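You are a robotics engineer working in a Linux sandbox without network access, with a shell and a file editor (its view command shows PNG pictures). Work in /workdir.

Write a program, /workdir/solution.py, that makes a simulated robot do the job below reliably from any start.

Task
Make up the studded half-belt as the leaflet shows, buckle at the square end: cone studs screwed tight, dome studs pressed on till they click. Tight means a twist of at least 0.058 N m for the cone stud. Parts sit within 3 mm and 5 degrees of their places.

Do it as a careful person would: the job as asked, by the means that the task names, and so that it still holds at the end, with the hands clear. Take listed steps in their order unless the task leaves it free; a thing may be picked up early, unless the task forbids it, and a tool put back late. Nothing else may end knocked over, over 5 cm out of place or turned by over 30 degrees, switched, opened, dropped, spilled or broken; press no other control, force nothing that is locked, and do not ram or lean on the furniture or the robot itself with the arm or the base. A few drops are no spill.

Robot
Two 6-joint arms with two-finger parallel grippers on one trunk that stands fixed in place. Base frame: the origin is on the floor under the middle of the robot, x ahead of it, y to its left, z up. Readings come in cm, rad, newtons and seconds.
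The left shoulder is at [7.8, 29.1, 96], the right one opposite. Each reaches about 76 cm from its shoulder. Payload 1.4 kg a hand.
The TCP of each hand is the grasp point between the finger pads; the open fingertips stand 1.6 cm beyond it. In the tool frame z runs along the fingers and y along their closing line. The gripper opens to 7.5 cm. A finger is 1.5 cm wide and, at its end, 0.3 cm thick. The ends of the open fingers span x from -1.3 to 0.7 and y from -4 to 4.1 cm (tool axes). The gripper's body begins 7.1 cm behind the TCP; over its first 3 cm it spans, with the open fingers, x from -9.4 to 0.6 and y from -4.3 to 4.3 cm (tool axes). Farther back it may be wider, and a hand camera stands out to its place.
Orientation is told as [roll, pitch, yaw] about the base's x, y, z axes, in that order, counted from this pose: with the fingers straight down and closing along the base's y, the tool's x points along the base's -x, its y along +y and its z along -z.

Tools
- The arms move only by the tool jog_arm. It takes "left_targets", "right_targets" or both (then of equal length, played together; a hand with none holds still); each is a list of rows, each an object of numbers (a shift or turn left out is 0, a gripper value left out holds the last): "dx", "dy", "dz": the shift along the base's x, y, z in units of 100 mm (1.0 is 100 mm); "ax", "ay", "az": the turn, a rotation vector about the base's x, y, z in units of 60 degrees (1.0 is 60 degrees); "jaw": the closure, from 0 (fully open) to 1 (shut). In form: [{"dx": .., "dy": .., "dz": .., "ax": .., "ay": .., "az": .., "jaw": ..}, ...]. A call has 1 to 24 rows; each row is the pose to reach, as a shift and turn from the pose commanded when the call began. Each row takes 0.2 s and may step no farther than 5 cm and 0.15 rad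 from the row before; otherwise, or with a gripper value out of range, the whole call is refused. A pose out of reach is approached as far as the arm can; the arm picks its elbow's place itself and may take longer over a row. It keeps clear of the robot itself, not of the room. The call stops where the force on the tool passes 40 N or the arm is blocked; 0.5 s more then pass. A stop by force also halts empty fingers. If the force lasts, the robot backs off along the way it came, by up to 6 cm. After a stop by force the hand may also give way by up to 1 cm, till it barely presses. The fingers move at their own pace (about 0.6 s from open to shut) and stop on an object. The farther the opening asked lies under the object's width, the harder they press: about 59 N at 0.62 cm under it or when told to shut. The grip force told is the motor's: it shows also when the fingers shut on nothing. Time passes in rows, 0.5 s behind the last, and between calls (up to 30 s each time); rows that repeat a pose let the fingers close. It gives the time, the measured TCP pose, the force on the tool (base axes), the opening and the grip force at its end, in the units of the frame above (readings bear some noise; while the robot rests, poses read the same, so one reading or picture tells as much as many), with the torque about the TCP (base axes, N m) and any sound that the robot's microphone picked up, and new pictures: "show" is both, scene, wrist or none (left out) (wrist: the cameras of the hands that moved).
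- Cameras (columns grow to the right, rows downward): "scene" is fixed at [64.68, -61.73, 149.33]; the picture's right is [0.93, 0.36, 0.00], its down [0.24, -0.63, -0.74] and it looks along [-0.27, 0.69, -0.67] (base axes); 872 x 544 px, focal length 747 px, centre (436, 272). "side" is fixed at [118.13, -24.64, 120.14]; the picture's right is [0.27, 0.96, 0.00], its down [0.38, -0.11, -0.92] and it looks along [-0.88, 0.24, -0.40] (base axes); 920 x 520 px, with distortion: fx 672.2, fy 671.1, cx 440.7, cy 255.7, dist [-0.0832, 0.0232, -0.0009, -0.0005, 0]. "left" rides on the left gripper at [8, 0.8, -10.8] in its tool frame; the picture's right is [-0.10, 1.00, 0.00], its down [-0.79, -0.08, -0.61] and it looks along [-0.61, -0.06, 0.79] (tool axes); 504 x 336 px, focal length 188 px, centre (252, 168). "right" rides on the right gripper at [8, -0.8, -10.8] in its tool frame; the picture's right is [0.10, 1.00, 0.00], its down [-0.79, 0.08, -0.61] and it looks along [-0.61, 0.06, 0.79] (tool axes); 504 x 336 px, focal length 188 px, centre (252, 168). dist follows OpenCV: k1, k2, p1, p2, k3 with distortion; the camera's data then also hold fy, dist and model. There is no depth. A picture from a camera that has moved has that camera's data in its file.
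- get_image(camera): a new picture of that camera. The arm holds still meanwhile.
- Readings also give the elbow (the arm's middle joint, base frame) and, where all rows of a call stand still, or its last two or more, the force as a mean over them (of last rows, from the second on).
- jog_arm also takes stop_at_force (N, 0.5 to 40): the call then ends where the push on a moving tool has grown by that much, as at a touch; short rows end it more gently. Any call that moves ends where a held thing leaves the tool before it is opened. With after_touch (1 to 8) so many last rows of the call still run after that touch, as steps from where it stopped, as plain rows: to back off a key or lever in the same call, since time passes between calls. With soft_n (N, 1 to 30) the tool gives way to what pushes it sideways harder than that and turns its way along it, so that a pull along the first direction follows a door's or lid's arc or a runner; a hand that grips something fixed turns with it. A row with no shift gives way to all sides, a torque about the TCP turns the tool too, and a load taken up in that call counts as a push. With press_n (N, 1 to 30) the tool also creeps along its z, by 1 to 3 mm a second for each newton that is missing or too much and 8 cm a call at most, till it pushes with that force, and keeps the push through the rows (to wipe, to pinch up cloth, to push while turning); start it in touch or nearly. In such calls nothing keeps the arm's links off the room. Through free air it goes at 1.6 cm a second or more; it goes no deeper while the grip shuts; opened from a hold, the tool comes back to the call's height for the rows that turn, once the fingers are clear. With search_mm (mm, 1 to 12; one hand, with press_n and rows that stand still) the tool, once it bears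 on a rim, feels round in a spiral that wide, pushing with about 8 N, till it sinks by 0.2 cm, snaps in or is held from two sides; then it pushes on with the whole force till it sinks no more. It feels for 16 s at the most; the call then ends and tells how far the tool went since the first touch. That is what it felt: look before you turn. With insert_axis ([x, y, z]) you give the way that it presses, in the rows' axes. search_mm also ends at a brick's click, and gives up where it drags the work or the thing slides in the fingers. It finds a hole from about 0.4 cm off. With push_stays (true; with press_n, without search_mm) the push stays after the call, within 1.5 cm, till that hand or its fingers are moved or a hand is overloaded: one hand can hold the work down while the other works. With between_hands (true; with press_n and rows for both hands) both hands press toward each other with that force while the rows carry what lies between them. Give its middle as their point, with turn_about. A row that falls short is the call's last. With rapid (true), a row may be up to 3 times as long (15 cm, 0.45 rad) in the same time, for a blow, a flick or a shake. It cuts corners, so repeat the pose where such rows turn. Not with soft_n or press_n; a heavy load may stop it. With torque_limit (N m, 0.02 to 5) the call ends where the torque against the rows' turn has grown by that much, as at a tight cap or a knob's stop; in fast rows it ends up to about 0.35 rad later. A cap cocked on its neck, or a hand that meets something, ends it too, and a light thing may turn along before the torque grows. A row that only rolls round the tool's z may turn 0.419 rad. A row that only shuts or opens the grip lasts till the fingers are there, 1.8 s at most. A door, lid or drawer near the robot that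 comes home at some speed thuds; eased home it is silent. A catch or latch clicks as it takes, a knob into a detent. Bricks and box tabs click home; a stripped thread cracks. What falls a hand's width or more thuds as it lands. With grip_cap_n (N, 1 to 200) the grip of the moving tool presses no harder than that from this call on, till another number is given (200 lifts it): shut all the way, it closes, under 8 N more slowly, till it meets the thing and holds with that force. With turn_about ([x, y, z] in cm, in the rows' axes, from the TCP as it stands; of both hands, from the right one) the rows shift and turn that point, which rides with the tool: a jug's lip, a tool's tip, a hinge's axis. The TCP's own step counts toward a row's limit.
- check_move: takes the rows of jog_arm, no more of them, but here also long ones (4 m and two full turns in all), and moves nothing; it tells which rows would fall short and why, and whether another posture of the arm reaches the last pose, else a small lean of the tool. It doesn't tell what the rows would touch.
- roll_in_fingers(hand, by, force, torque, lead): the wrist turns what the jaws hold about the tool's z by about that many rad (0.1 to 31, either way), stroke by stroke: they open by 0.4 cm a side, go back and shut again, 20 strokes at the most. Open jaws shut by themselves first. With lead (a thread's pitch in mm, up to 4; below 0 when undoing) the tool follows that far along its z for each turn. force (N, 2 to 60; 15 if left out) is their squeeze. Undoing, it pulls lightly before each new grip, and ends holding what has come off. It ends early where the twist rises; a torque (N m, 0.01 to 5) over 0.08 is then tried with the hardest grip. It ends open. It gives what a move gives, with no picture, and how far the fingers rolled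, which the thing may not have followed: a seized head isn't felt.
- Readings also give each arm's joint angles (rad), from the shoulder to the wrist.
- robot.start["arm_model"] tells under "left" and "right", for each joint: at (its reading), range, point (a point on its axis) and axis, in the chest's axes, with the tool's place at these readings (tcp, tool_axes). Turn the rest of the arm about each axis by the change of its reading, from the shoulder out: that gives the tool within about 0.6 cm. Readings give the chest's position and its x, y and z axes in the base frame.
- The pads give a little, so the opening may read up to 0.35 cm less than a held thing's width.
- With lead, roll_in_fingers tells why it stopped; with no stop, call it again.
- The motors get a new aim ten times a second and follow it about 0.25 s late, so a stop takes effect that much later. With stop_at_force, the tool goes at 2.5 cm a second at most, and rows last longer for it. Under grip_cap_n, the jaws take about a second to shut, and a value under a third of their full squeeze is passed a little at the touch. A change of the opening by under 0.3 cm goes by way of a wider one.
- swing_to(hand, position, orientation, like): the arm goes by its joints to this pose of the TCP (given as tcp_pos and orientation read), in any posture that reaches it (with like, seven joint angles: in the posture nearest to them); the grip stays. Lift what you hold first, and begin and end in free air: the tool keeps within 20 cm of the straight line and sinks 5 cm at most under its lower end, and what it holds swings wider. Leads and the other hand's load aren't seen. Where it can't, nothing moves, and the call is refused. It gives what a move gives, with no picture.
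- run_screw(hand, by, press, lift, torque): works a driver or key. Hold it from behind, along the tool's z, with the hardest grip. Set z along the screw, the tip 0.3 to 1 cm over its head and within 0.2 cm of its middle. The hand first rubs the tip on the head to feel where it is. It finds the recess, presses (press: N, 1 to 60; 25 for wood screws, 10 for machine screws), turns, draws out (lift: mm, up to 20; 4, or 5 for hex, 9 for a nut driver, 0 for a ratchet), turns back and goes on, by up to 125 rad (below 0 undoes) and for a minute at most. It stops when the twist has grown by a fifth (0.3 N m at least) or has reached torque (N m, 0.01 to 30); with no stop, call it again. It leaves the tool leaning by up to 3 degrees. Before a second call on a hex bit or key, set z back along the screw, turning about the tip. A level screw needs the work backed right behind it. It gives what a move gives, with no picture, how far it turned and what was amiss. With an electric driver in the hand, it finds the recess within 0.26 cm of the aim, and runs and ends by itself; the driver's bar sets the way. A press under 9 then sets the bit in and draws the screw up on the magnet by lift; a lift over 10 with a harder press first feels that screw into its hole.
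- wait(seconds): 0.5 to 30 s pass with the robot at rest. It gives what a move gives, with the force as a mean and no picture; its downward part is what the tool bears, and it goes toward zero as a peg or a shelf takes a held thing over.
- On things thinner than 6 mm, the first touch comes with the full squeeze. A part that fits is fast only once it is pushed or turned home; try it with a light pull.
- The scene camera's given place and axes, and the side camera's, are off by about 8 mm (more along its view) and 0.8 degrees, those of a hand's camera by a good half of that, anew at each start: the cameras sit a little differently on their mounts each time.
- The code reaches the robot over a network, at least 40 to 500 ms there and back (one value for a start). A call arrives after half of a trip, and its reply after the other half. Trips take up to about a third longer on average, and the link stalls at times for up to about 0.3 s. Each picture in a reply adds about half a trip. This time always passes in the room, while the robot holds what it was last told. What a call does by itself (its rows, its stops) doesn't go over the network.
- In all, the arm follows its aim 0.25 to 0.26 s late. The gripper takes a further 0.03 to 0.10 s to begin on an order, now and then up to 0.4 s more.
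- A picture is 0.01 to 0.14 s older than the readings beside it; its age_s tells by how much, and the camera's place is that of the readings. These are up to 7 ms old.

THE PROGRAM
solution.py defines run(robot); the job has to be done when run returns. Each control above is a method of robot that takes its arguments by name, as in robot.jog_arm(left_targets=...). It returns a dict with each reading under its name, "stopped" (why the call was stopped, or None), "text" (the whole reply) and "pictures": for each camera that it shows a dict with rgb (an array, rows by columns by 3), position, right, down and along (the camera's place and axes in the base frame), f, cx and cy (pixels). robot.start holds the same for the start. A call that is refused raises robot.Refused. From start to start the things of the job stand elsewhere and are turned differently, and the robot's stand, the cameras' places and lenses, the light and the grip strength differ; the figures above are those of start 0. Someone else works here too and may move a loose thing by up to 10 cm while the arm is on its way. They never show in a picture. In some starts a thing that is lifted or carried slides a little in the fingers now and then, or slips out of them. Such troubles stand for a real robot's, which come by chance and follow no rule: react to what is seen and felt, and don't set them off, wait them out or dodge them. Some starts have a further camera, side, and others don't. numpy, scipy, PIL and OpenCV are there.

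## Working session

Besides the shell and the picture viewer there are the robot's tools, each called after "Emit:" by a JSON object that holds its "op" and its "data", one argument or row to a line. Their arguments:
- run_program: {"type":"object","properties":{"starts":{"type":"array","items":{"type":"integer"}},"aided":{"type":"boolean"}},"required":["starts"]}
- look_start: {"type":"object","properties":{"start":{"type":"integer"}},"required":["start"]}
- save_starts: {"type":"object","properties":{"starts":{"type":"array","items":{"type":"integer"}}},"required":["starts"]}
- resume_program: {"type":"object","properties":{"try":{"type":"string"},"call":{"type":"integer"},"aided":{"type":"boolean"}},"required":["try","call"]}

Start 0 reads:
t: 0.0
left_tcp_pos: [29.12, 16.59, 101.26]
left_orientation: [0.003, -0.004, -0.003]
left_wrist_force: [0.4, 0.3, -0.7]
left_torque: [-0.03, -0.01, 0.01]
left_grip_width: 7.51
left_grasp_force: 0.0
left_joint angles: [0.457, 0.134, 0.0, 1.55, 1.454, 1.576, 0.454]
left_elbow: [10.99, 27.49, 122.2]
right_tcp_pos: [28.68, -42.17, 95.51]
right_orientation: [-0.011, 0.0, -0.009]
right_wrist_force: [0.6, -1.2, 0.5]
right_torque: [-0.03, -0.01, -0.02]
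right_grip_width: 7.51
right_grasp_force: 0.1
right_joint angles: [-0.419, 0.096, 0.0, 1.824, 1.218, 1.581, -0.41]
right_elbow: [10.09, -31.81, 122.31]
chest position: [0.01, -0.01, 96.02]
chest axes: [[1.0, 0.0004, 0.0], [-0.0004, 1.0, 0.0], [0.0, 0.0, 1.0]]
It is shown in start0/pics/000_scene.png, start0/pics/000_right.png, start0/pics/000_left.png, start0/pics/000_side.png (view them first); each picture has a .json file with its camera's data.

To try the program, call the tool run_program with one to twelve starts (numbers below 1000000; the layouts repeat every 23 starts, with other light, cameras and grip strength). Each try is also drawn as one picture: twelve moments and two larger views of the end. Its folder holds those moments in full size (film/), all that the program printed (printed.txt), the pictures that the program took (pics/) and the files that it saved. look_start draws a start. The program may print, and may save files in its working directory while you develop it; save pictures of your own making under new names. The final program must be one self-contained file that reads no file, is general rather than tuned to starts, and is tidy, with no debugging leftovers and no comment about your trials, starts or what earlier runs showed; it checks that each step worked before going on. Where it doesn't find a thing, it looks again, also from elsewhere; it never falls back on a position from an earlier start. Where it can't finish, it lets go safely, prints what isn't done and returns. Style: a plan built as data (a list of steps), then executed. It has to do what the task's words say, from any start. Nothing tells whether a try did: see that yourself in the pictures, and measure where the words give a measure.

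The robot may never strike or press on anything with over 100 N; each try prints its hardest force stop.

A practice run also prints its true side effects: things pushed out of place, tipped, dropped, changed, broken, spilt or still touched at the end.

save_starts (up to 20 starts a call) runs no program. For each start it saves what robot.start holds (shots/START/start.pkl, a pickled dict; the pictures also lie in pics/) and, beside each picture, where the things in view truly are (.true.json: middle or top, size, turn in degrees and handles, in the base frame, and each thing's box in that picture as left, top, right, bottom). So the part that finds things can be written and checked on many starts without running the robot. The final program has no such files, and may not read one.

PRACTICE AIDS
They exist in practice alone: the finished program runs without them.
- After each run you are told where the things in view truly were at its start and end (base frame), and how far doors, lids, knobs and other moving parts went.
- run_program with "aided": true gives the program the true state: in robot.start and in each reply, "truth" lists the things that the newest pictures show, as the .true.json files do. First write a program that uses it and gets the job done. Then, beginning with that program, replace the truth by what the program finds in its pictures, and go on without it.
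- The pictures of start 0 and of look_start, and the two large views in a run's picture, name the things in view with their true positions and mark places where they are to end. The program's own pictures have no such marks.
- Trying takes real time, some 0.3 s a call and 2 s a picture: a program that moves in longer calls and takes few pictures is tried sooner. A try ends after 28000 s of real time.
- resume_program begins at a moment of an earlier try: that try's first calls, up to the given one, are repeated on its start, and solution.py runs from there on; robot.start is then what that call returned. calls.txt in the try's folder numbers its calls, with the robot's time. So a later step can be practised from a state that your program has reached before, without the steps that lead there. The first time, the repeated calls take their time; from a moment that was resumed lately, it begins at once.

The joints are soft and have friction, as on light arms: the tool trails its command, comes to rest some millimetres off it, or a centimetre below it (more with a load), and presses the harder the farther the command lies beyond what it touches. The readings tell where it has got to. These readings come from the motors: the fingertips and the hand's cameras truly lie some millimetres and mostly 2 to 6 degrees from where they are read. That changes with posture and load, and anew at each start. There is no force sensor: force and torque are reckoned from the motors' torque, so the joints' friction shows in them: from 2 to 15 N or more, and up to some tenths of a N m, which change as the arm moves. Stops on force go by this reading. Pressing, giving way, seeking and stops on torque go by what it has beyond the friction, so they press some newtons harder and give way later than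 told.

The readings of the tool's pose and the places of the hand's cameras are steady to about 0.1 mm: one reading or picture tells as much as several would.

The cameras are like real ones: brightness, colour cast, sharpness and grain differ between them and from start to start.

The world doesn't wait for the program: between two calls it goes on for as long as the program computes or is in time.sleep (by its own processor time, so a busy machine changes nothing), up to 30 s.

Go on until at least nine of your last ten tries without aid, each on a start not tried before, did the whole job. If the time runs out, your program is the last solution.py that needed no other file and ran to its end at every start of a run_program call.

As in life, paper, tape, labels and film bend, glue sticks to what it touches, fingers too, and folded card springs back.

```bash
cd /workdir; ls -laR . | head -60; for f in start0/pics/*.json; do echo $f; cat $f; echo; done; nproc; python3 -c "import cv2,scipy,numpy;print(cv2.__version__,scipy.__version__,numpy.__version__)"; pip list 2>/dev/null
```

```text
.:
total 16
drwxr-xr-x  4 agent agent 4096 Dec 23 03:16 .
drwxr-xr-x 22 root  root  4096 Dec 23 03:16 ..
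drwxr-xr-x  2 agent agent 4096 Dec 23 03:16 pics
drwxr-xr-x  3 agent agent 4096 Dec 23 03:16 start0

./pics:
total 8
drwxr-xr-x 2 agent agent 4096 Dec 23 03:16 .
drwxr-xr-x 4 agent agent 4096 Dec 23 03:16 ..

./start0:
total 12
drwxr-xr-x 3 agent agent 4096 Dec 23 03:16 .
drwxr-xr-x 4 agent agent 4096 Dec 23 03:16 ..
drwxr-xr-x 2 agent agent 4096 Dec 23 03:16 pics

./start0/pics:
total 2044
drwxr-xr-x 2 agent agent   4096 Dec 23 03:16 .
drwxr-xr-x 3 agent agent   4096 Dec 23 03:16 ..
-rw-r--r-- 1 agent agent    196 Jan  1  1970 000_left.json
-rw-r--r-- 1 agent agent 284801 Jan  1  1970 000_left.png
-rw-r--r-- 1 agent agent    198 Jan  1  1970 000_right.json
-rw-r--r-- 1 agent agent 282070 Jan  1  1970 000_right.png
-rw-r--r-- 1 agent agent    194 Jan  1  1970 000_scene.json
-rw-r--r-- 1 agent agent 734758 Jan  1  1970 000_scene.png
-rw-r--r-- 1 agent agent    275 Jan  1  1970 000_side.json
-rw-r--r-- 1 agent agent 758902 Jan  1  1970 000_side.png
start0/pics/000_left.json
{"position": [21.17, 17.37, 112.1], "right": [0.1007, 0.9949, 0.0049], "down": [0.7839, -0.0824, 0.6153], "along": [0.6126, -0.0581, -0.7883], "f": 187.7, "cx": 252.0, "cy": 168.0, "age_s": 0.017}
start0/pics/000_right.json
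{"position": [20.72, -42.74, 106.32], "right": [-0.0894, 0.9959, -0.0105], "down": [0.7877, 0.0772, 0.6113], "along": [0.6095, 0.0464, -0.7913], "f": 187.7, "cx": 252.0, "cy": 168.0, "age_s": 0.022}
start0/pics/000_scene.json
{"position": [64.68, -61.73, 149.33], "right": [0.9321, 0.3623, 0.0], "down": [0.2445, -0.629, -0.738], "along": [-0.2674, 0.6878, -0.6748], "f": 747.3, "cx": 436.0, "cy": 272.0, "age_s": 0.103}
start0/pics/000_side.json
{"position": [118.13, -24.64, 120.14], "right": [0.2665, 0.9638, 0.0], "down": [0.3836, -0.106, -0.9174], "along": [-0.8842, 0.2445, -0.398], "f": 672.2, "cx": 440.7, "cy": 255.7, "fy": 671.1, "dist": [-0.0832, 0.0232, -0.0009, -0.0005, 0], "model": "radial", "age_s": 0.079}
2
4.12.0 1.16.1 2.3.5
```

View /workdir/start0/pics/000_scene.png

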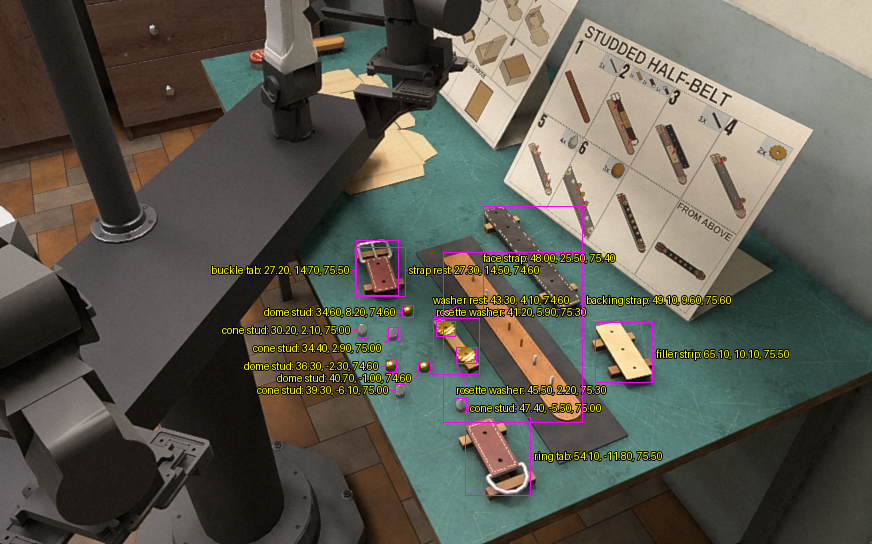

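View /workdir/start0/pics/000_right.png

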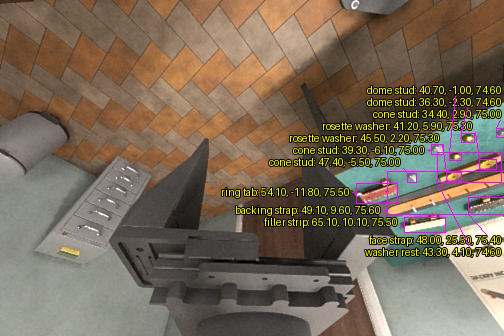

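View /workdir/start0/pics/000_left.png

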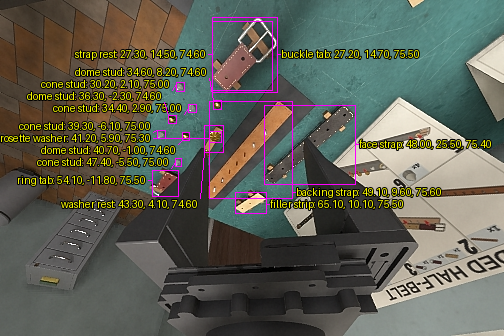

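View /workdir/start0/pics/000_side.png

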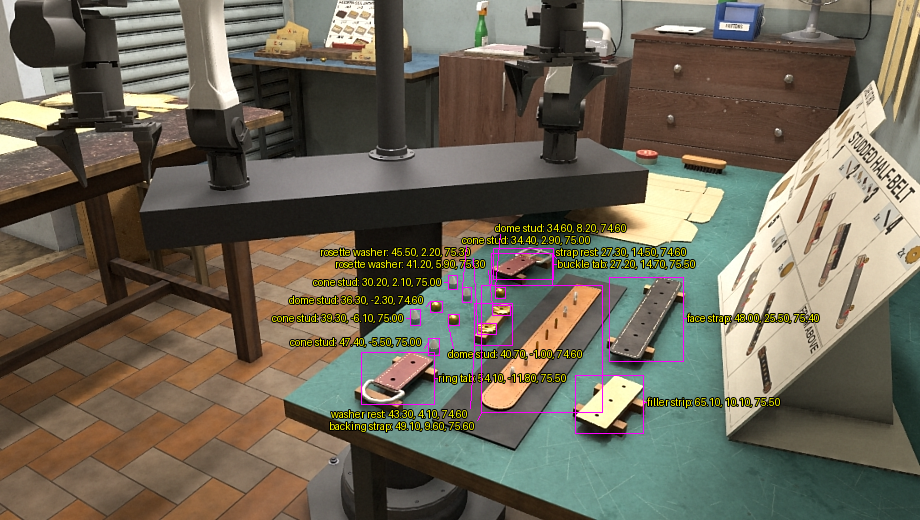

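Emit:
{"op": "save_starts", "data": {
  "starts": [0,1,2,3,4,5,6,7,8,9,10,11,12,13,14,15,16,17,18,19]
}}

```text
shots/0: start.pkl, pics/000_scene.true.json, pics/000_right.true.json, pics/000_left.true.json, pics/000_side.true.json
shots/1: start.pkl, pics/000_scene.true.json, pics/000_right.true.json, pics/000_left.true.json, pics/000_side.true.json
shots/2: start.pkl, pics/000_scene.true.json, pics/000_right.true.json, pics/000_left.true.json, pics/000_side.true.json
shots/3: start.pkl, pics/000_scene.true.json, pics/000_right.true.json, pics/000_left.true.json, pics/000_side.true.json
shots/4: start.pkl, pics/000_scene.true.json, pics/000_right.true.json, pics/000_left.true.json, pics/000_side.true.json
shots/5: start.pkl, pics/000_scene.true.json, pics/000_right.true.json, pics/000_left.true.json, pics/000_side.true.json
shots/6: start.pkl, pics/000_scene.true.json, pics/000_right.true.json, pics/000_left.true.json, pics/000_side.true.json
shots/7: start.pkl, pics/000_scene.true.json, pics/000_right.true.json, pics/000_left.true.json, pics/000_side.true.json
shots/8: start.pkl, pics/000_scene.true.json, pics/000_right.true.json, pics/000_left.true.json, pics/000_side.true.json
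shots/9: start.pkl, pics/000_scene.true.json, pics/000_right.true.json, pics/000_left.true.json, pics/000_side.true.json
shots/10: start.pkl, pics/000_scene.true.json, pics/000_right.true.json, pics/000_left.true.json, pics/000_side.true.json
shots/11: start.pkl, pics/000_scene.true.json, pics/000_right.true.json, pics/000_left.true.json, pics/000_side.true.json
shots/12: start.pkl, pics/000_scene.true.json, pics/000_right.true.json, pics/000_left.true.json, pics/000_side.true.json
shots/13: start.pkl, pics/000_scene.true.json, pics/000_right.true.json, pics/000_left.true.json, pics/000_side.true.json
shots/14: start.pkl, pics/000_scene.true.json, pics/000_right.true.json, pics/000_left.true.json, pics/000_side.true.json
shots/15: start.pkl, pics/000_scene.true.json, pics/000_right.true.json, pics/000_left.true.json, pics/000_side.true.json
shots/16: start.pkl, pics/000_scene.true.json, pics/000_right.true.json, pics/000_left.true.json, pics/000_side.true.json
shots/17: start.pkl, pics/000_scene.true.json, pics/000_right.true.json, pics/000_left.true.json, pics/000_side.true.json
shots/18: start.pkl, pics/000_scene.true.json, pics/000_right.true.json, pics/000_left.true.json, pics/000_side.true.json
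shots/19: start.pkl, pics/000_scene.true.json, pics/000_right.true.json, pics/000_left.true.json, pics/000_side.true.json
```

Emit:
{"op": "save_starts", "data": {
  "starts": [20,21,22]
}}

```text
shots/20: start.pkl, pics/000_scene.true.json, pics/000_right.true.json, pics/000_left.true.json, pics/000_side.true.json
shots/21: start.pkl, pics/000_scene.true.json, pics/000_right.true.json, pics/000_left.true.json, pics/000_side.true.json
shots/22: start.pkl, pics/000_scene.true.json, pics/000_right.true.json, pics/000_left.true.json, pics/000_side.true.json
```

```bash
cd /workdir; ls -R shots/0; cat shots/0/pics/000_scene.true.json; python3 -c "
import pickle
d=pickle.load(open('shots/0/start.pkl','rb'))
for k,v in d.items():
    if k!='pictures': print(k,':',v)
for k,v in d['pictures'].items():
    print(k,{a:(b if a!='rgb' else b.shape) for a,b in v.items()})
"
```

```text
shots/0:
pics
start.pkl

shots/0/pics:
000_left.json
000_left.png
000_left.true.json
000_right.json
000_right.png
000_right.true.json
000_scene.json
000_scene.png
000_scene.true.json
000_side.json
000_side.png
000_side.true.json
{"time_s": 0.0, "things": [{"name": "buckle tab", "centre": [27.2, 14.7, 75.5], "size": [11.8, 5.1, 0.6], "yaw": -55.0, "tilt": 0, "foot_top_z": [75.2, 75.8], "box": [356, 240, 398, 295]}, {"name": "ring tab", "centre": [54.1, -11.8, 75.5], "size": [10.7, 5.2, 0.6], "yaw": 133.0, "tilt": 0, "foot_top_z": [75.2, 75.8], "box": [465, 417, 530, 495]}, {"name": "filler strip", "centre": [65.1, 10.1, 75.5], "size": [9.8, 3.6, 0.6], "yaw": -54.0, "tilt": 0, "foot_top_z": [75.2, 75.8], "box": [595, 322, 652, 382]}, {"name": "face strap", "centre": [48.0, 25.5, 75.4], "size": [25.2, 4.0, 0.4], "yaw": -46.0, "tilt": 0, "foot_top_z": [75.2, 75.5], "box": [483, 206, 582, 309]}, {"name":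 "rosette washer", "centre": [41.2, 5.9, 75.3], "size": [2.6, 2.6, 0.3], "yaw": -41.0, "tilt": 0, "foot_top_z": [75.2, 75.5], "box": [436, 321, 455, 336]}, {"name": "rosette washer", "centre": [45.5, 2.2, 75.3], "size": [2.6, 2.6, 0.3], "yaw": -41.0, "tilt": 0, "foot_top_z": [75.2, 75.5], "box": [456, 347, 476, 363]}, {"name": "cone stud", "centre": [34.4, 2.9, 75.0], "size": [1.4, 1.4, 2.0], "yaw": 23.0, "tilt": 0, "foot_top_z": [74.0, 76.0], "box": [388, 327, 398, 341]}, {"name": "cone stud", "centre": [30.2, 2.1, 75.0], "size": [1.4, 1.4, 2.0], "yaw": -144.0, "tilt": 0, "foot_top_z": [74.0, 76.0], "box": [357, 323, 367, 338]}, {"name": "cone stud", "centre": [47.4, -5.5, 75.0], "size": [1.4, 1.4, 2.0], "yaw": -79.0, "tilt": 0, "foot_top_z": [74.0, 76.0], "box": [455, 398, 466, 413]}, {"name": "cone stud", "centre": [39.3, -6.1, 75.0], "size": [1.4, 1.4, 2.0], "yaw": 105.0, "tilt": 0, "foot_top_z": [74.0, 76.0], "box": [395, 384, 405, 399]}, {"name": "dome stud", "centre": [34.6, 8.2, 74.6], "size": [1.6, 1.6, 1.2], "yaw": 74.0, "tilt": 0, "foot_top_z": [74.0, 75.2], "box": [402, 305, 413, 317]}, {"name": "dome stud", "centre": [36.3, -2.3, 74.6], "size": [1.6, 1.6, 1.2], "yaw": 8.0, "tilt": 0, "foot_top_z": [74.0, 75.2], "box": [385, 359, 396, 372]}, {"name": "dome stud", "centre": [40.7, -1.0, 74.6], "size": [1.6, 1.6, 1.2], "yaw": -172.0, "tilt": 0, "foot_top_z": [74.0, 75.2], "box": [418, 361, 430, 373]}, {"name": "strap rest", "centre": [27.3, 14.5, 74.6], "size": [8.7, 6.0, 1.2], "yaw": -55.0, "tilt": 0, "foot_top_z": [74.0, 75.2], "box": [355, 247, 405, 296]}, {"name": "washer rest", "centre": [43.3, 4.1, 74.6], "size": [10.0, 1.6, 1.2], "yaw": -41.0, "tilt": 0, "foot_top_z": [74.0, 75.2], "box": [433, 318, 479, 374]}, {"name": "backing strap", "centre": [49.1,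 9.6, 75.6], "size": [34.6, 4.0, 2.4], "yaw": -45.0, "tilt": 0, "foot_top_z": [74.4, 76.8], "box": [443, 252, 582, 422]}]}stopped : None
text : t: 0.0
left_tcp_pos: [29.12, 16.59, 101.26]
left_orientation: [0.003, -0.004, -0.003]
left_wrist_force: [0.4, 0.3, -0.7]
left_torque: [-0.03, -0.01, 0.01]
left_grip_width: 7.51
left_grasp_force: 0.0
left_joint angles: [0.457, 0.134, 0.0, 1.55, 1.454, 1.576, 0.454]
left_elbow: [10.99, 27.49, 122.2]
right_tcp_pos: [28.68, -42.17, 95.51]
right_orientation: [-0.011, 0.0, -0.009]
right_wrist_force: [0.6, -1.2, 0.5]
right_torque: [-0.03, -0.01, -0.02]
right_grip_width: 7.51
right_grasp_force: 0.1
right_joint angles: [-0.419, 0.096, 0.0, 1.824, 1.218, 1.581, -0.41]
right_elbow: [10.09, -31.81, 122.31]
chest position: [0.01, -0.01, 96.02]
chest axes: [[1.0, 0.0004, 0.0], [-0.0004, 1.0, 0.0], [0.0, 0.0, 1.0]]
t : 0.0
left_tcp_pos : [29.12, 16.59, 101.26]
left_orientation : [0.003, -0.004, -0.003]
left_wrist_force : [0.4, 0.3, -0.7]
left_torque : [-0.03, -0.01, 0.01]
left_grip_width : 7.51
left_grasp_force : 0.0
left_joint angles : [0.457, 0.134, 0.0, 1.55, 1.454, 1.576, 0.454]
left_elbow : [10.99, 27.49, 122.2]
right_tcp_pos : [28.68, -42.17, 95.51]
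right_orientation : [-0.011, 0.0, -0.009]
right_wrist_force : [0.6, -1.2, 0.5]
right_torque : [-0.03, -0.01, -0.02]
right_grip_width : 7.51
right_grasp_force : 0.1
right_joint angles : [-0.419, 0.096, 0.0, 1.824, 1.218, 1.581, -0.41]
right_elbow : [10.09, -31.81, 122.31]
chest position : [0.01, -0.01, 96.02]
chest axes : [[1.0, 0.0004, 0.0], [-0.0004, 1.0, 0.0], [0.0, 0.0, 1.0]]
arm_model : {'left': {'at': [0.45745, 0.13526, 0.0, 1.55003, 1.45421, 1.57621, 0.45396], 'range': [[-2.58309, 3.01942], [-1.53589, 2.05949], [0.0, 0.0], [0.03491, 3.05433], [-1.53589, 1.53589], [0.03491, 3.10669], [-2.05949, 2.05949]], 'point': [[6.0, 30.0, -4.09], [7.79, 29.11, 0.0], [7.79, 29.11, 0.0], [10.99, 27.54, 26.16], [33.44, 16.49, 29.32], [37.0, 14.74, 21.93], [33.47, 16.5, 18.39]], 'axis': [[0.0, 0.0, -1.0], [0.4416, 0.8972, 0.0], [0.0, 0.0, 0.0], [0.4416, 0.8972, 0.0], [0.4416, 0.8972, 0.0], [0.8972, -0.4416, 0.0021], [-0.0043, -0.0039, 1.0]], 'slides': [False, False, False, False, False, False, False], 'tcp': [29.13, 16.57, 5.27], 'tool_axes': [[-1.0, 0.0036, -0.0042], [0.0035, 1.0, 0.0039], [0.0043, 0.0039, -1.0]]}, 'right': {'at': [-0.41818, 0.09564, 0.0, 1.82369, 1.21841, 1.58109, -0.4098], 'range': [[-2.58309, 3.01942], [-1.53589, 2.05949], [0.0, 0.0], [0.03491, 3.05433], [-1.53589, 1.53589], [0.03491, 3.10669], [-2.05949, 2.05949]], 'point': [[6.0, -30.0, -4.09], [7.83, -30.81, 0.0], [7.83, -30.81, 0.0], [10.13, -31.83, 26.28], [33.05, -42.02, 23.55], [36.68, -43.63, 16.17], [33.07, -42.07, 12.62]], 'axis': [[0.0, 0.0, 1.0], [0.406, 0.9139, 0.0], [0.0, 0.0, 0.0], [0.406, 0.9139, 0.0], [0.406, 0.9139, 0.0], [-0.9139, 0.406, -0.0039], [-0.0006, -0.011, -0.9999]], 'slides': [False, False, False, False, False, False, False], 'tcp': [28.66, -42.18, -0.48], 'tool_axes': [[-1.0, 0.0084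, 0.0006], [0.0084, 0.9999, -0.011], [-0.0006, -0.011, -0.9999]]}}
scene {'position': array([ 64.68, -61.73, 149.33]), 'right': array([0.9321, 0.3623, 0.    ]), 'down': array([ 0.2445, -0.629 , -0.738 ]), 'along': array([-0.2674,  0.6878, -0.6748]), 'f': 747.3, 'cx': 436.0, 'cy': 272.0, 'age_s': 0.103, 'rgb': (544, 872, 3)}
right {'position': array([ 20.72, -42.74, 106.32]), 'right': array([-0.0894,  0.9959, -0.0105]), 'down': array([0.7877, 0.0772, 0.6113]), 'along': array([ 0.6095,  0.0464, -0.7913]), 'f': 187.7, 'cx': 252.0, 'cy': 168.0, 'age_s': 0.022, 'rgb': (336, 504, 3)}
left {'position': array([ 21.17,  17.37, 112.1 ]), 'right': array([0.1007, 0.9949, 0.0049]), 'down': array([ 0.7839, -0.0824,  0.6153]), 'along': array([ 0.6126, -0.0581, -0.7883]), 'f': 187.7, 'cx': 252.0, 'cy': 168.0, 'age_s': 0.017, 'rgb': (336, 504, 3)}
side {'position': array([118.13, -24.64, 120.14]), 'right': array([0.2665, 0.9638, 0.    ]), 'down': array([ 0.3836, -0.106 , -0.9174]), 'along': array([-0.8842,  0.2445, -0.398 ]), 'f': 672.2, 'cx': 440.7, 'cy': 255.7, 'fy': 671.1, 'dist': array([-0.0832,  0.0232, -0.0009, -0.0005,  0.    ]), 'model': 'radial', 'age_s': 0.079, 'rgb': (520, 920, 3)}
```

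View /workdir/shots/0/pics/000_scene.png

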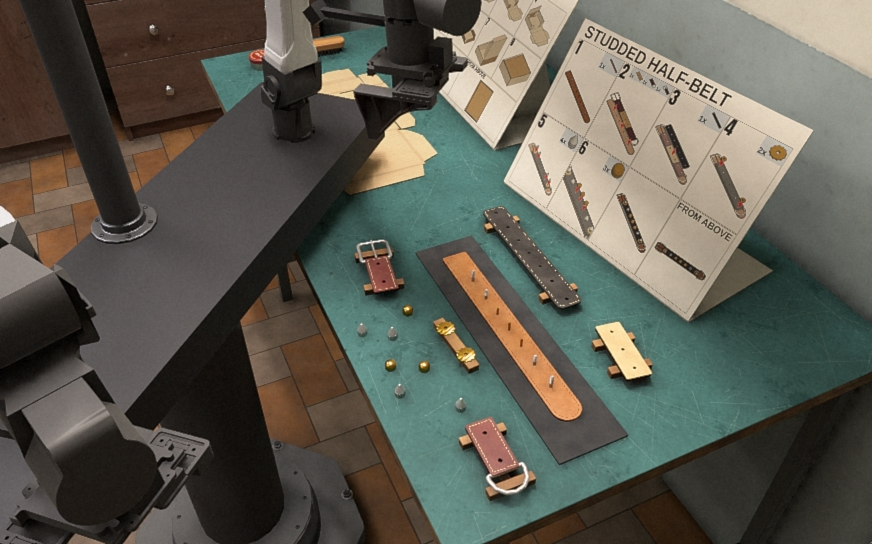

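```bash
cd /workdir; mkdir -p tmp; python3 -c "
import cv2,numpy as np
im=cv2.imread('shots/0/pics/000_scene.png')
src=np.float32([[586,19],[813,129],[690,320],[504,181]])
dst=np.float32([[0,0],[1400,0],[1400,1000],[0,1000]])
w=cv2.warpPerspective(im,cv2.getPerspectiveTransform(src,dst),(1400,1000),flags=cv2.INTER_CUBIC)
cv2.imwrite('tmp/leaf.png',w)
cv2.imwrite('tmp/z.png',cv2.resize(im[190:510,330:680],None,fx=3.5,fy=3.5,interpolation=cv2.INTER_CUBIC))
ims=[cv2.imread(f'shots/{i}/pics/000_scene.png') for i in range(23)]
print([i.shape for i in ims])
ims.append(ims[0]*0)
for k in range(4):
    cv2.imwrite(f'tmp/m{k}.png',np.vstack([np.hstack(ims[k*6+r*2:k*6+r*2+2]) for r in range(3)]))
"
python3 - <<'E'
import json,pickle
for i in range(23):
    th={}
    import glob
    for f in glob.glob(f'/workdir/shots/{i}/pics/*.true.json'):
        for t in json.load(open(f))['things']:
            th[(t['name'],tuple(t['centre']))]=t
    d=pickle.load(open(f'/workdir/shots/{i}/start.pkl','rb'))
    print(i,list(d['pictures']),d['chest position'],d['pictures']['scene']['position'],d['pictures']['scene']['f'],d['pictures']['left']['f'],d['left_tcp_pos'],d['right_tcp_pos'])
    print('    ',' | '.join(f"{t['name'][:4]} {t['centre'][0]:.0f},{t['centre'][1]:.0f},{t['yaw']:.0f}" for k,t in sorted(th.items()) if 'stud' not in t['name'] and 'rest' not in t['name'] and 'rose' not in t['name']), [ (t['size'],t['centre'][2]) for k,t in th.items() if t['name']=='backing strap'], len(th))
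E
```

```text
[(544, 872, 3), (544, 872, 3), (544, 872, 3), (544, 872, 3), (544, 872, 3), (544, 872, 3), (544, 872, 3), (544, 872, 3), (544, 872, 3), (544, 872, 3), (544, 872, 3), (544, 872, 3), (544, 872, 3), (544, 872, 3), (544, 872, 3), (544, 872, 3), (544, 872, 3), (544, 872, 3), (544, 872, 3), (544, 872, 3), (544, 872, 3), (544, 872, 3), (544, 872, 3)]
0 ['scene', 'right', 'left', 'side'] [0.01, -0.01, 96.02] [ 64.68 -61.73 149.33] 747.3 187.7 [29.12, 16.59, 101.26] [28.68, -42.17, 95.51]
     back 49,10,-45 | buck 27,15,-55 | face 48,26,-46 | fill 65,10,-54 | ring 54,-12,133 [([34.6, 4.0, 2.4], 75.6)] 16
1 ['scene', 'right', 'left', 'side'] [-0.01, -0.0, 96.0] [ 80.26 -60.15 151.38] 742.4 187.7 [32.01, 9.67, 95.51] [31.87, -23.39, 95.65]Traceback (most recent call last):
  File "<stdin>", line 10, in <module>
  File "<stdin>", line 10, in <genexpr>
KeyError: 'yaw'
```

View /workdir/tmp/leaf.png

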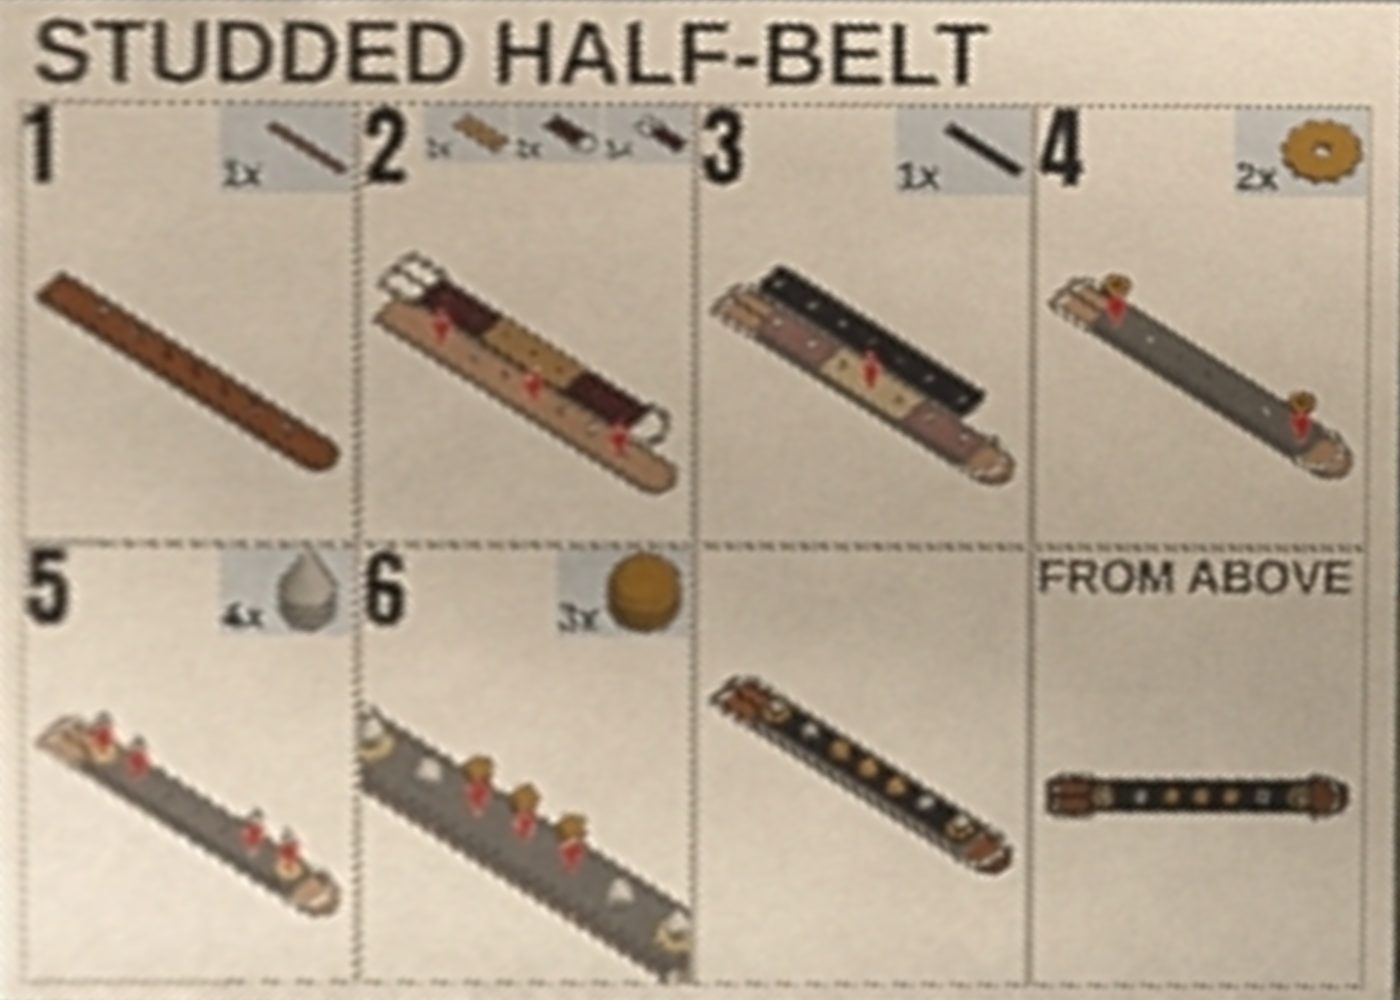

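View /workdir/tmp/z.png

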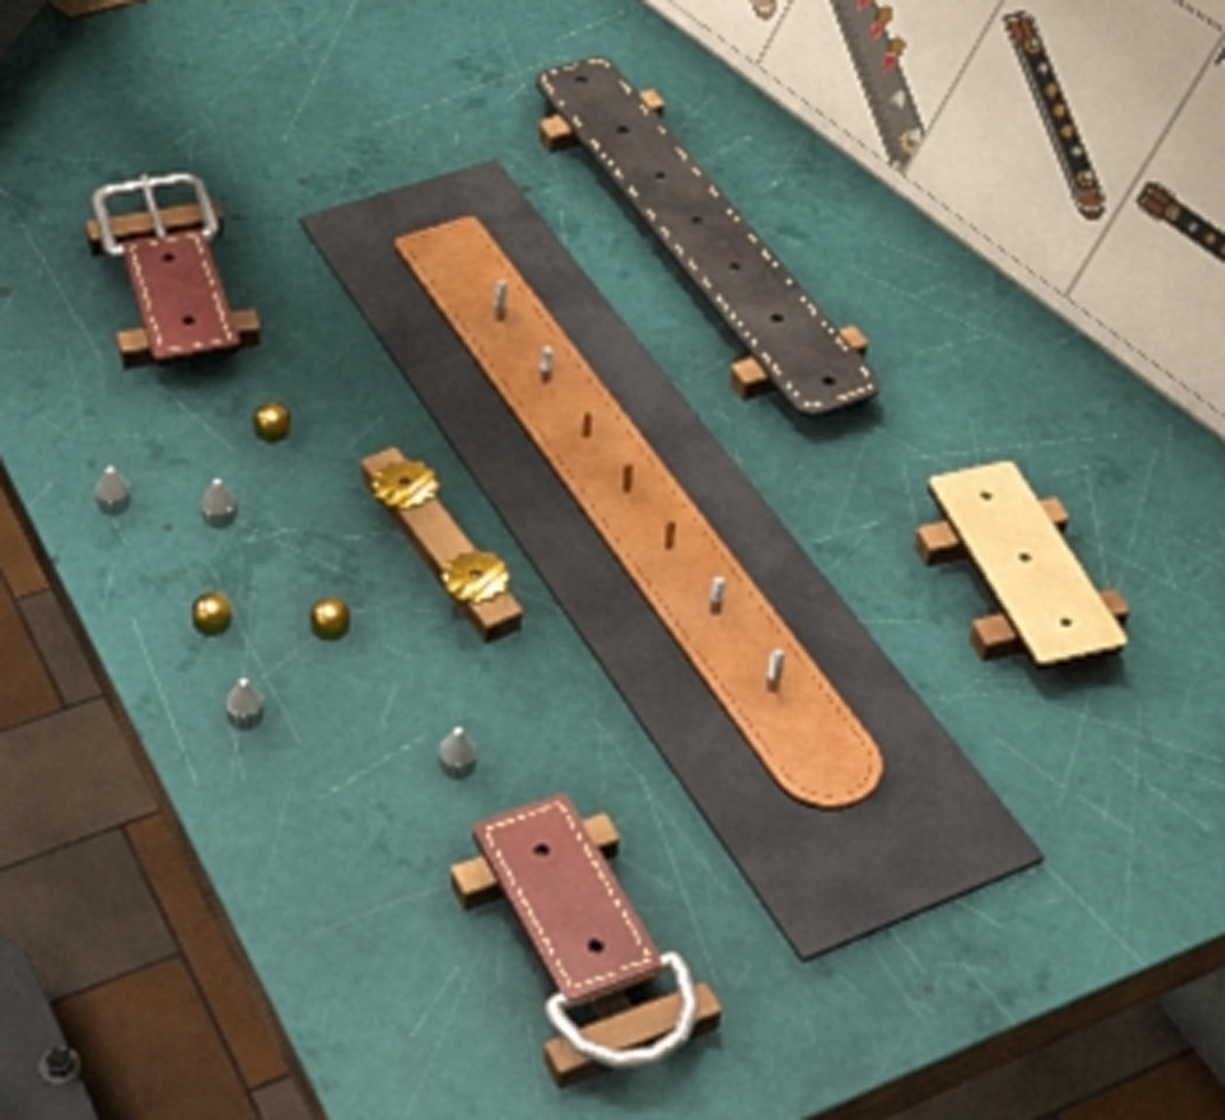

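```bash
cd /workdir; python3 - <<'E'
import json,pickle
names=set()
for i in range(23):
    th={}
    import glob
    for f in glob.glob(f'/workdir/shots/{i}/pics/*.true.json'):
        for t in json.load(open(f))['things']:
            th[(t['name'],tuple(t['centre']))]=t
            if 'yaw' not in t and t['name'] not in names: print(t)
            names.add(t['name'])
    d=pickle.load(open(f'/workdir/shots/{i}/start.pkl','rb'))
    print(i,list(d['pictures']),d['chest position'],d['pictures']['scene']['position'],d['pictures']['scene']['f'],d['pictures']['left']['f'],d['left_tcp_pos'],d['right_tcp_pos'])
    print('    ',' | '.join(f"{t['name'][:4]} {t['centre'][0]:.0f},{t['centre'][1]:.0f},{t.get('yaw',999):.0f}" for k,t in sorted(th.items()) if 'stud' not in t['name'] and 'rest' not in t['name'] and 'rose' not in t['name']), [ (t['size'],t['centre'][2]) for k,t in th.items() if t['name']=='backing strap'], len(th))
print(names)
E
```

```text
0 ['scene', 'right', 'left', 'side'] [0.01, -0.01, 96.02] [ 64.68 -61.73 149.33] 747.3 187.7 [29.12, 16.59, 101.26] [28.68, -42.17, 95.51]
     back 49,10,-45 | buck 27,15,-55 | face 48,26,-46 | fill 65,10,-54 | ring 54,-12,133 [([34.6, 4.0, 2.4], 75.6)] 16
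{'name': 'brown box lid flap', 'centre': [25.3, 23.5, 74.1], 'handles': [[26.0, 22.8, 74.1]], 'moves': 'turns', 'axis': [-0.71, -0.71, 0.0], 'pivot': [24.1, 24.7, 74.1], 'now': 0.0, 'shut_open': [90.0, 0.0], 'box': [173, 417, 268, 503]}
1 ['scene', 'right', 'left', 'side'] [-0.01, -0.0, 96.0] [ 80.26 -60.15 151.38] 742.4 187.7 [32.01, 9.67, 95.51] [31.87, -23.39, 95.65]
     brow 25,24,999 | buck 38,-5,-38 | face 57,11,-50 | fill 72,-4,-46 | ring 62,-26,142 [] 16
2 ['scene', 'right', 'left', 'side'] [0.01, -0.01, 96.0] [ 68.01 -74.13 135.34] 747.3 187.7 [31.79, 10.24, 95.68] [34.58, -19.09, 95.69]
     brow 22,27,999 | buck 31,5,-34 | face 55,13,-45 | fill 70,-2,-38 | ring 59,-22,130 [] 16
3 ['scene', 'right', 'left', 'side'] [-0.01, -0.02, 95.99] [ 12.18 -65.34 135.25] 747.3 187.7 [28.42, 17.73, 100.29] [30.94, -12.9, 95.65]
     buck 37,18,-91 | face 63,11,-93 | fill 64,-16,-87 | ring 41,-22,90 [] 16
4 ['scene', 'right', 'left', 'side'] [-0.01, -0.01, 96.01] [ 64.35 -65.95 133.44] 747.3 187.7 [33.06, 21.72, 95.65] [32.34, -8.94, 95.7]
     buck 28,16,-35 | face 55,22,-44 | fill 70,7,-15 | ring 52,-14,134 [] 16
5 ['scene', 'right', 'left', 'side'] [-0.01, -0.01, 95.99] [ 48.08 -68.73 142.94] 726.7 187.7 [25.57, 9.48, 100.65] [29.97, -14.72, 100.56]
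     buck 35,14,-96 | face 62,9,-96 | fill 66,-22,-75 | ring 41,-22,96 [] 16
6 ['scene', 'right', 'left', 'side'] [-0.01, 0.0, 96.01] [ 67.31 -77.08 133.62] 747.3 187.7 [25.4, 10.2, 101.71] [27.22, -44.74, 95.58]
     back 53,6,-45 | brow 22,34,999 | buck 28,10,-25 | face 53,21,-45 | fill 73,1,-57 | ring 56,-17,140 [([34.6, 4.0, 2.4], 75.6)] 16
7 ['scene', 'right', 'left', 'side'] [-0.01, 0.02, 96.0] [ 79.55 -39.81 162.07] 719.8 187.7 [35.19, 18.23, 95.64] [30.68, -13.31, 95.68]
     brow 22,34,999 | buck 32,8,-69 | face 58,19,-44 | fill 72,5,-53 | ring 53,-12,137 [] 16
8 ['scene', 'right', 'left', 'side'] [-0.0, -0.01, 95.98] [ 40.92 -67.87 140.43] 747.3 187.7 [34.23, 19.91, 95.65] [26.73, -6.11, 100.05]
     back 46,6,-45 | buck 23,12,-39 | face 48,21,-40 | fill 66,3,-67 | ring 46,-14,132 [([34.6, 4.0, 2.4], 75.6)] 16
9 ['scene', 'right', 'left', 'side'] [0.01, -0.0, 95.98] [ 77.71 -53.41 147.86] 722.7 187.7 [30.53, 13.47, 95.68] [36.57, -21.54, 95.69]
     brow 22,27,999 | buck 28,4,-38 | face 51,16,-39 | fill 65,0,-41 | ring 54,-22,133 [] 16
10 ['scene', 'right', 'left', 'side'] [-0.0, 0.0, 96.01] [ 47.88 -65.63 150.34] 747.3 187.7 [35.51, 17.32, 95.77] [27.52, -43.71, 100.72]
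     back 46,6,-45 | buck 22,9,-51 | face 48,20,-37 | fill 66,2,-68 | ring 50,-14,145 [([34.6, 4.0, 2.4], 75.6)] 16
11 ['scene', 'right', 'left', 'side'] [0.01, 0.01, 96.0] [ 77.78 -57.61 144.27] 747.3 187.7 [33.98, 20.35, 98.16] [32.3, -8.79, 95.67]
     buck 28,14,-63 | face 51,23,-42 | fill 67,7,-53 | ring 56,-16,136 [] 16
12 ['scene', 'right', 'left', 'side'] [-0.01, 0.02, 96.02] [ 63.01 -52.45 153.6 ] 724.8 187.7 [25.23, 10.5, 101.75] [32.08, -9.72, 95.68]
     back 52,-3,-90 | buck 40,16,-96 | face 62,13,-90 | fill 63,-13,-101 | ring 40,-22,81 [([34.6, 4.0, 2.4], 75.6)] 16
13 ['scene', 'right', 'left', 'side'] [-0.02, -0.03, 96.0] [ 75.35 -76.75 132.62] 747.3 187.7 [26.18, 8.17, 99.78] [33.49, -20.79, 95.67]
     buck 33,5,-58 | face 56,12,-51 | fill 74,-7,-28 | ring 55,-22,140 [] 16
14 ['scene', 'right', 'left', 'side'] [0.0, -0.0, 96.0] [ 50.7  -79.16 133.16] 741.4 187.7 [32.4, 8.39, 95.67] [34.44, -19.31, 95.69]
     back 53,-1,-45 | buck 29,8,-40 | face 56,13,-44 | fill 70,-2,-45 | ring 58,-21,129 [([34.6, 4.0, 2.4], 75.6)] 16
15 ['scene', 'right', 'left', 'side'] [0.01, -0.0, 95.98] [ 74.96 -51.86 149.54] 732.4 187.7 [35.49, 17.25, 95.68] [31.24, -12.22, 98.11]
     back 53,6,-45 | buck 28,14,-78 | face 51,24,-45 | fill 72,4,-37 | ring 55,-16,135 [([34.6, 4.0, 2.4], 75.6)] 16
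16 ['scene', 'right', 'left', 'side'] [-0.0, -0.01, 96.0] [ 24.34 -81.54 132.37] 747.3 187.7 [31.27, 11.71, 95.69] [33.6, -20.8, 97.96]
     buck 31,11,-86 | face 58,-1,-95 | fill 58,-27,-103 | ring 34,-25,96 [] 16
17 ['scene', 'right', 'left', 'side'] [-0.01, 0.02, 96.0] [ 88.54 -72.3  131.65] 747.3 187.7 [31.86, 10.03, 98.4] [33.98, -20.15, 95.68]
     brow 25,24,999 | buck 35,1,-37 | face 62,8,-32 | fill 76,-7,-18 | ring 63,-25,145 [] 16
{'name': 'brown box right lid wing', 'centre': [12.3, 21.9, 74.1], 'handles': [[12.2, 20.4, 74.1]], 'moves': 'turns', 'axis': [-0.71, 0.71, 0.0], 'pivot': [13.3, 23.2, 74.1], 'now': 0.0, 'shut_open': [90.0, 0.0]}
18 ['scene', 'right', 'left', 'side'] [-0.02, 0.01, 96.0] [ 61.87 -63.08 158.34] 699.5 187.7 [26.48, 6.8, 98.96] [31.66, -23.6, 99.0]
     brow 25,24,999 | brow 12,22,999 | buck 35,-0,-71 | face 58,10,-50 | fill 76,-7,-48 | ring 61,-24,135 [] 16
19 ['scene', 'right', 'left', 'side'] [-0.02, -0.01, 96.02] [ 44.19 -56.37 161.01] 747.3 187.7 [37.74, 21.51, 95.67] [27.95, -43.47, 98.7]
     brow 22,34,999 | buck 30,16,-76 | face 51,23,-37 | fill 69,6,-68 | ring 54,-13,136 [] 16
20 ['scene', 'right', 'left', 'side'] [-0.0, -0.01, 95.99] [ 62.5  -59.17 158.53] 705.8 187.7 [31.14, 11.95, 95.67] [29.74, -15.16, 100.77]
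     brow 22,27,999 | buck 29,3,-15 | face 56,16,-61 | fill 72,2,-37 | ring 55,-25,145 [] 16
21 ['scene', 'right', 'left', 'side'] [0.0, -0.01, 95.99] [ 81.94 -60.37 156.74] 747.3 187.7 [31.53, 10.83, 95.71] [26.44, -45.52, 100.51]
     brow 25,30,999 | buck 34,8,-42 | face 59,21,-38 | fill 71,3,-44 | ring 60,-20,132 [] 16
22 ['scene', 'right', 'left', 'side'] [-0.0, -0.0, 96.01] [ 80.79 -43.68 153.68] 747.3 187.7 [31.52, 23.57, 102.17] [29.57, -40.22, 95.5]
     brow 22,41,999 | buck 31,20,-36 | face 55,25,-47 | fill 72,9,-40 | ring 56,-9,100 [] 16
{'brown box lid flap', 'buckle tab', 'dome stud', 'backing strap', 'rosette washer', 'ring tab', 'filler strip', 'brown box right lid wing', 'cone stud', 'face strap', 'strap rest', 'washer rest'}
```

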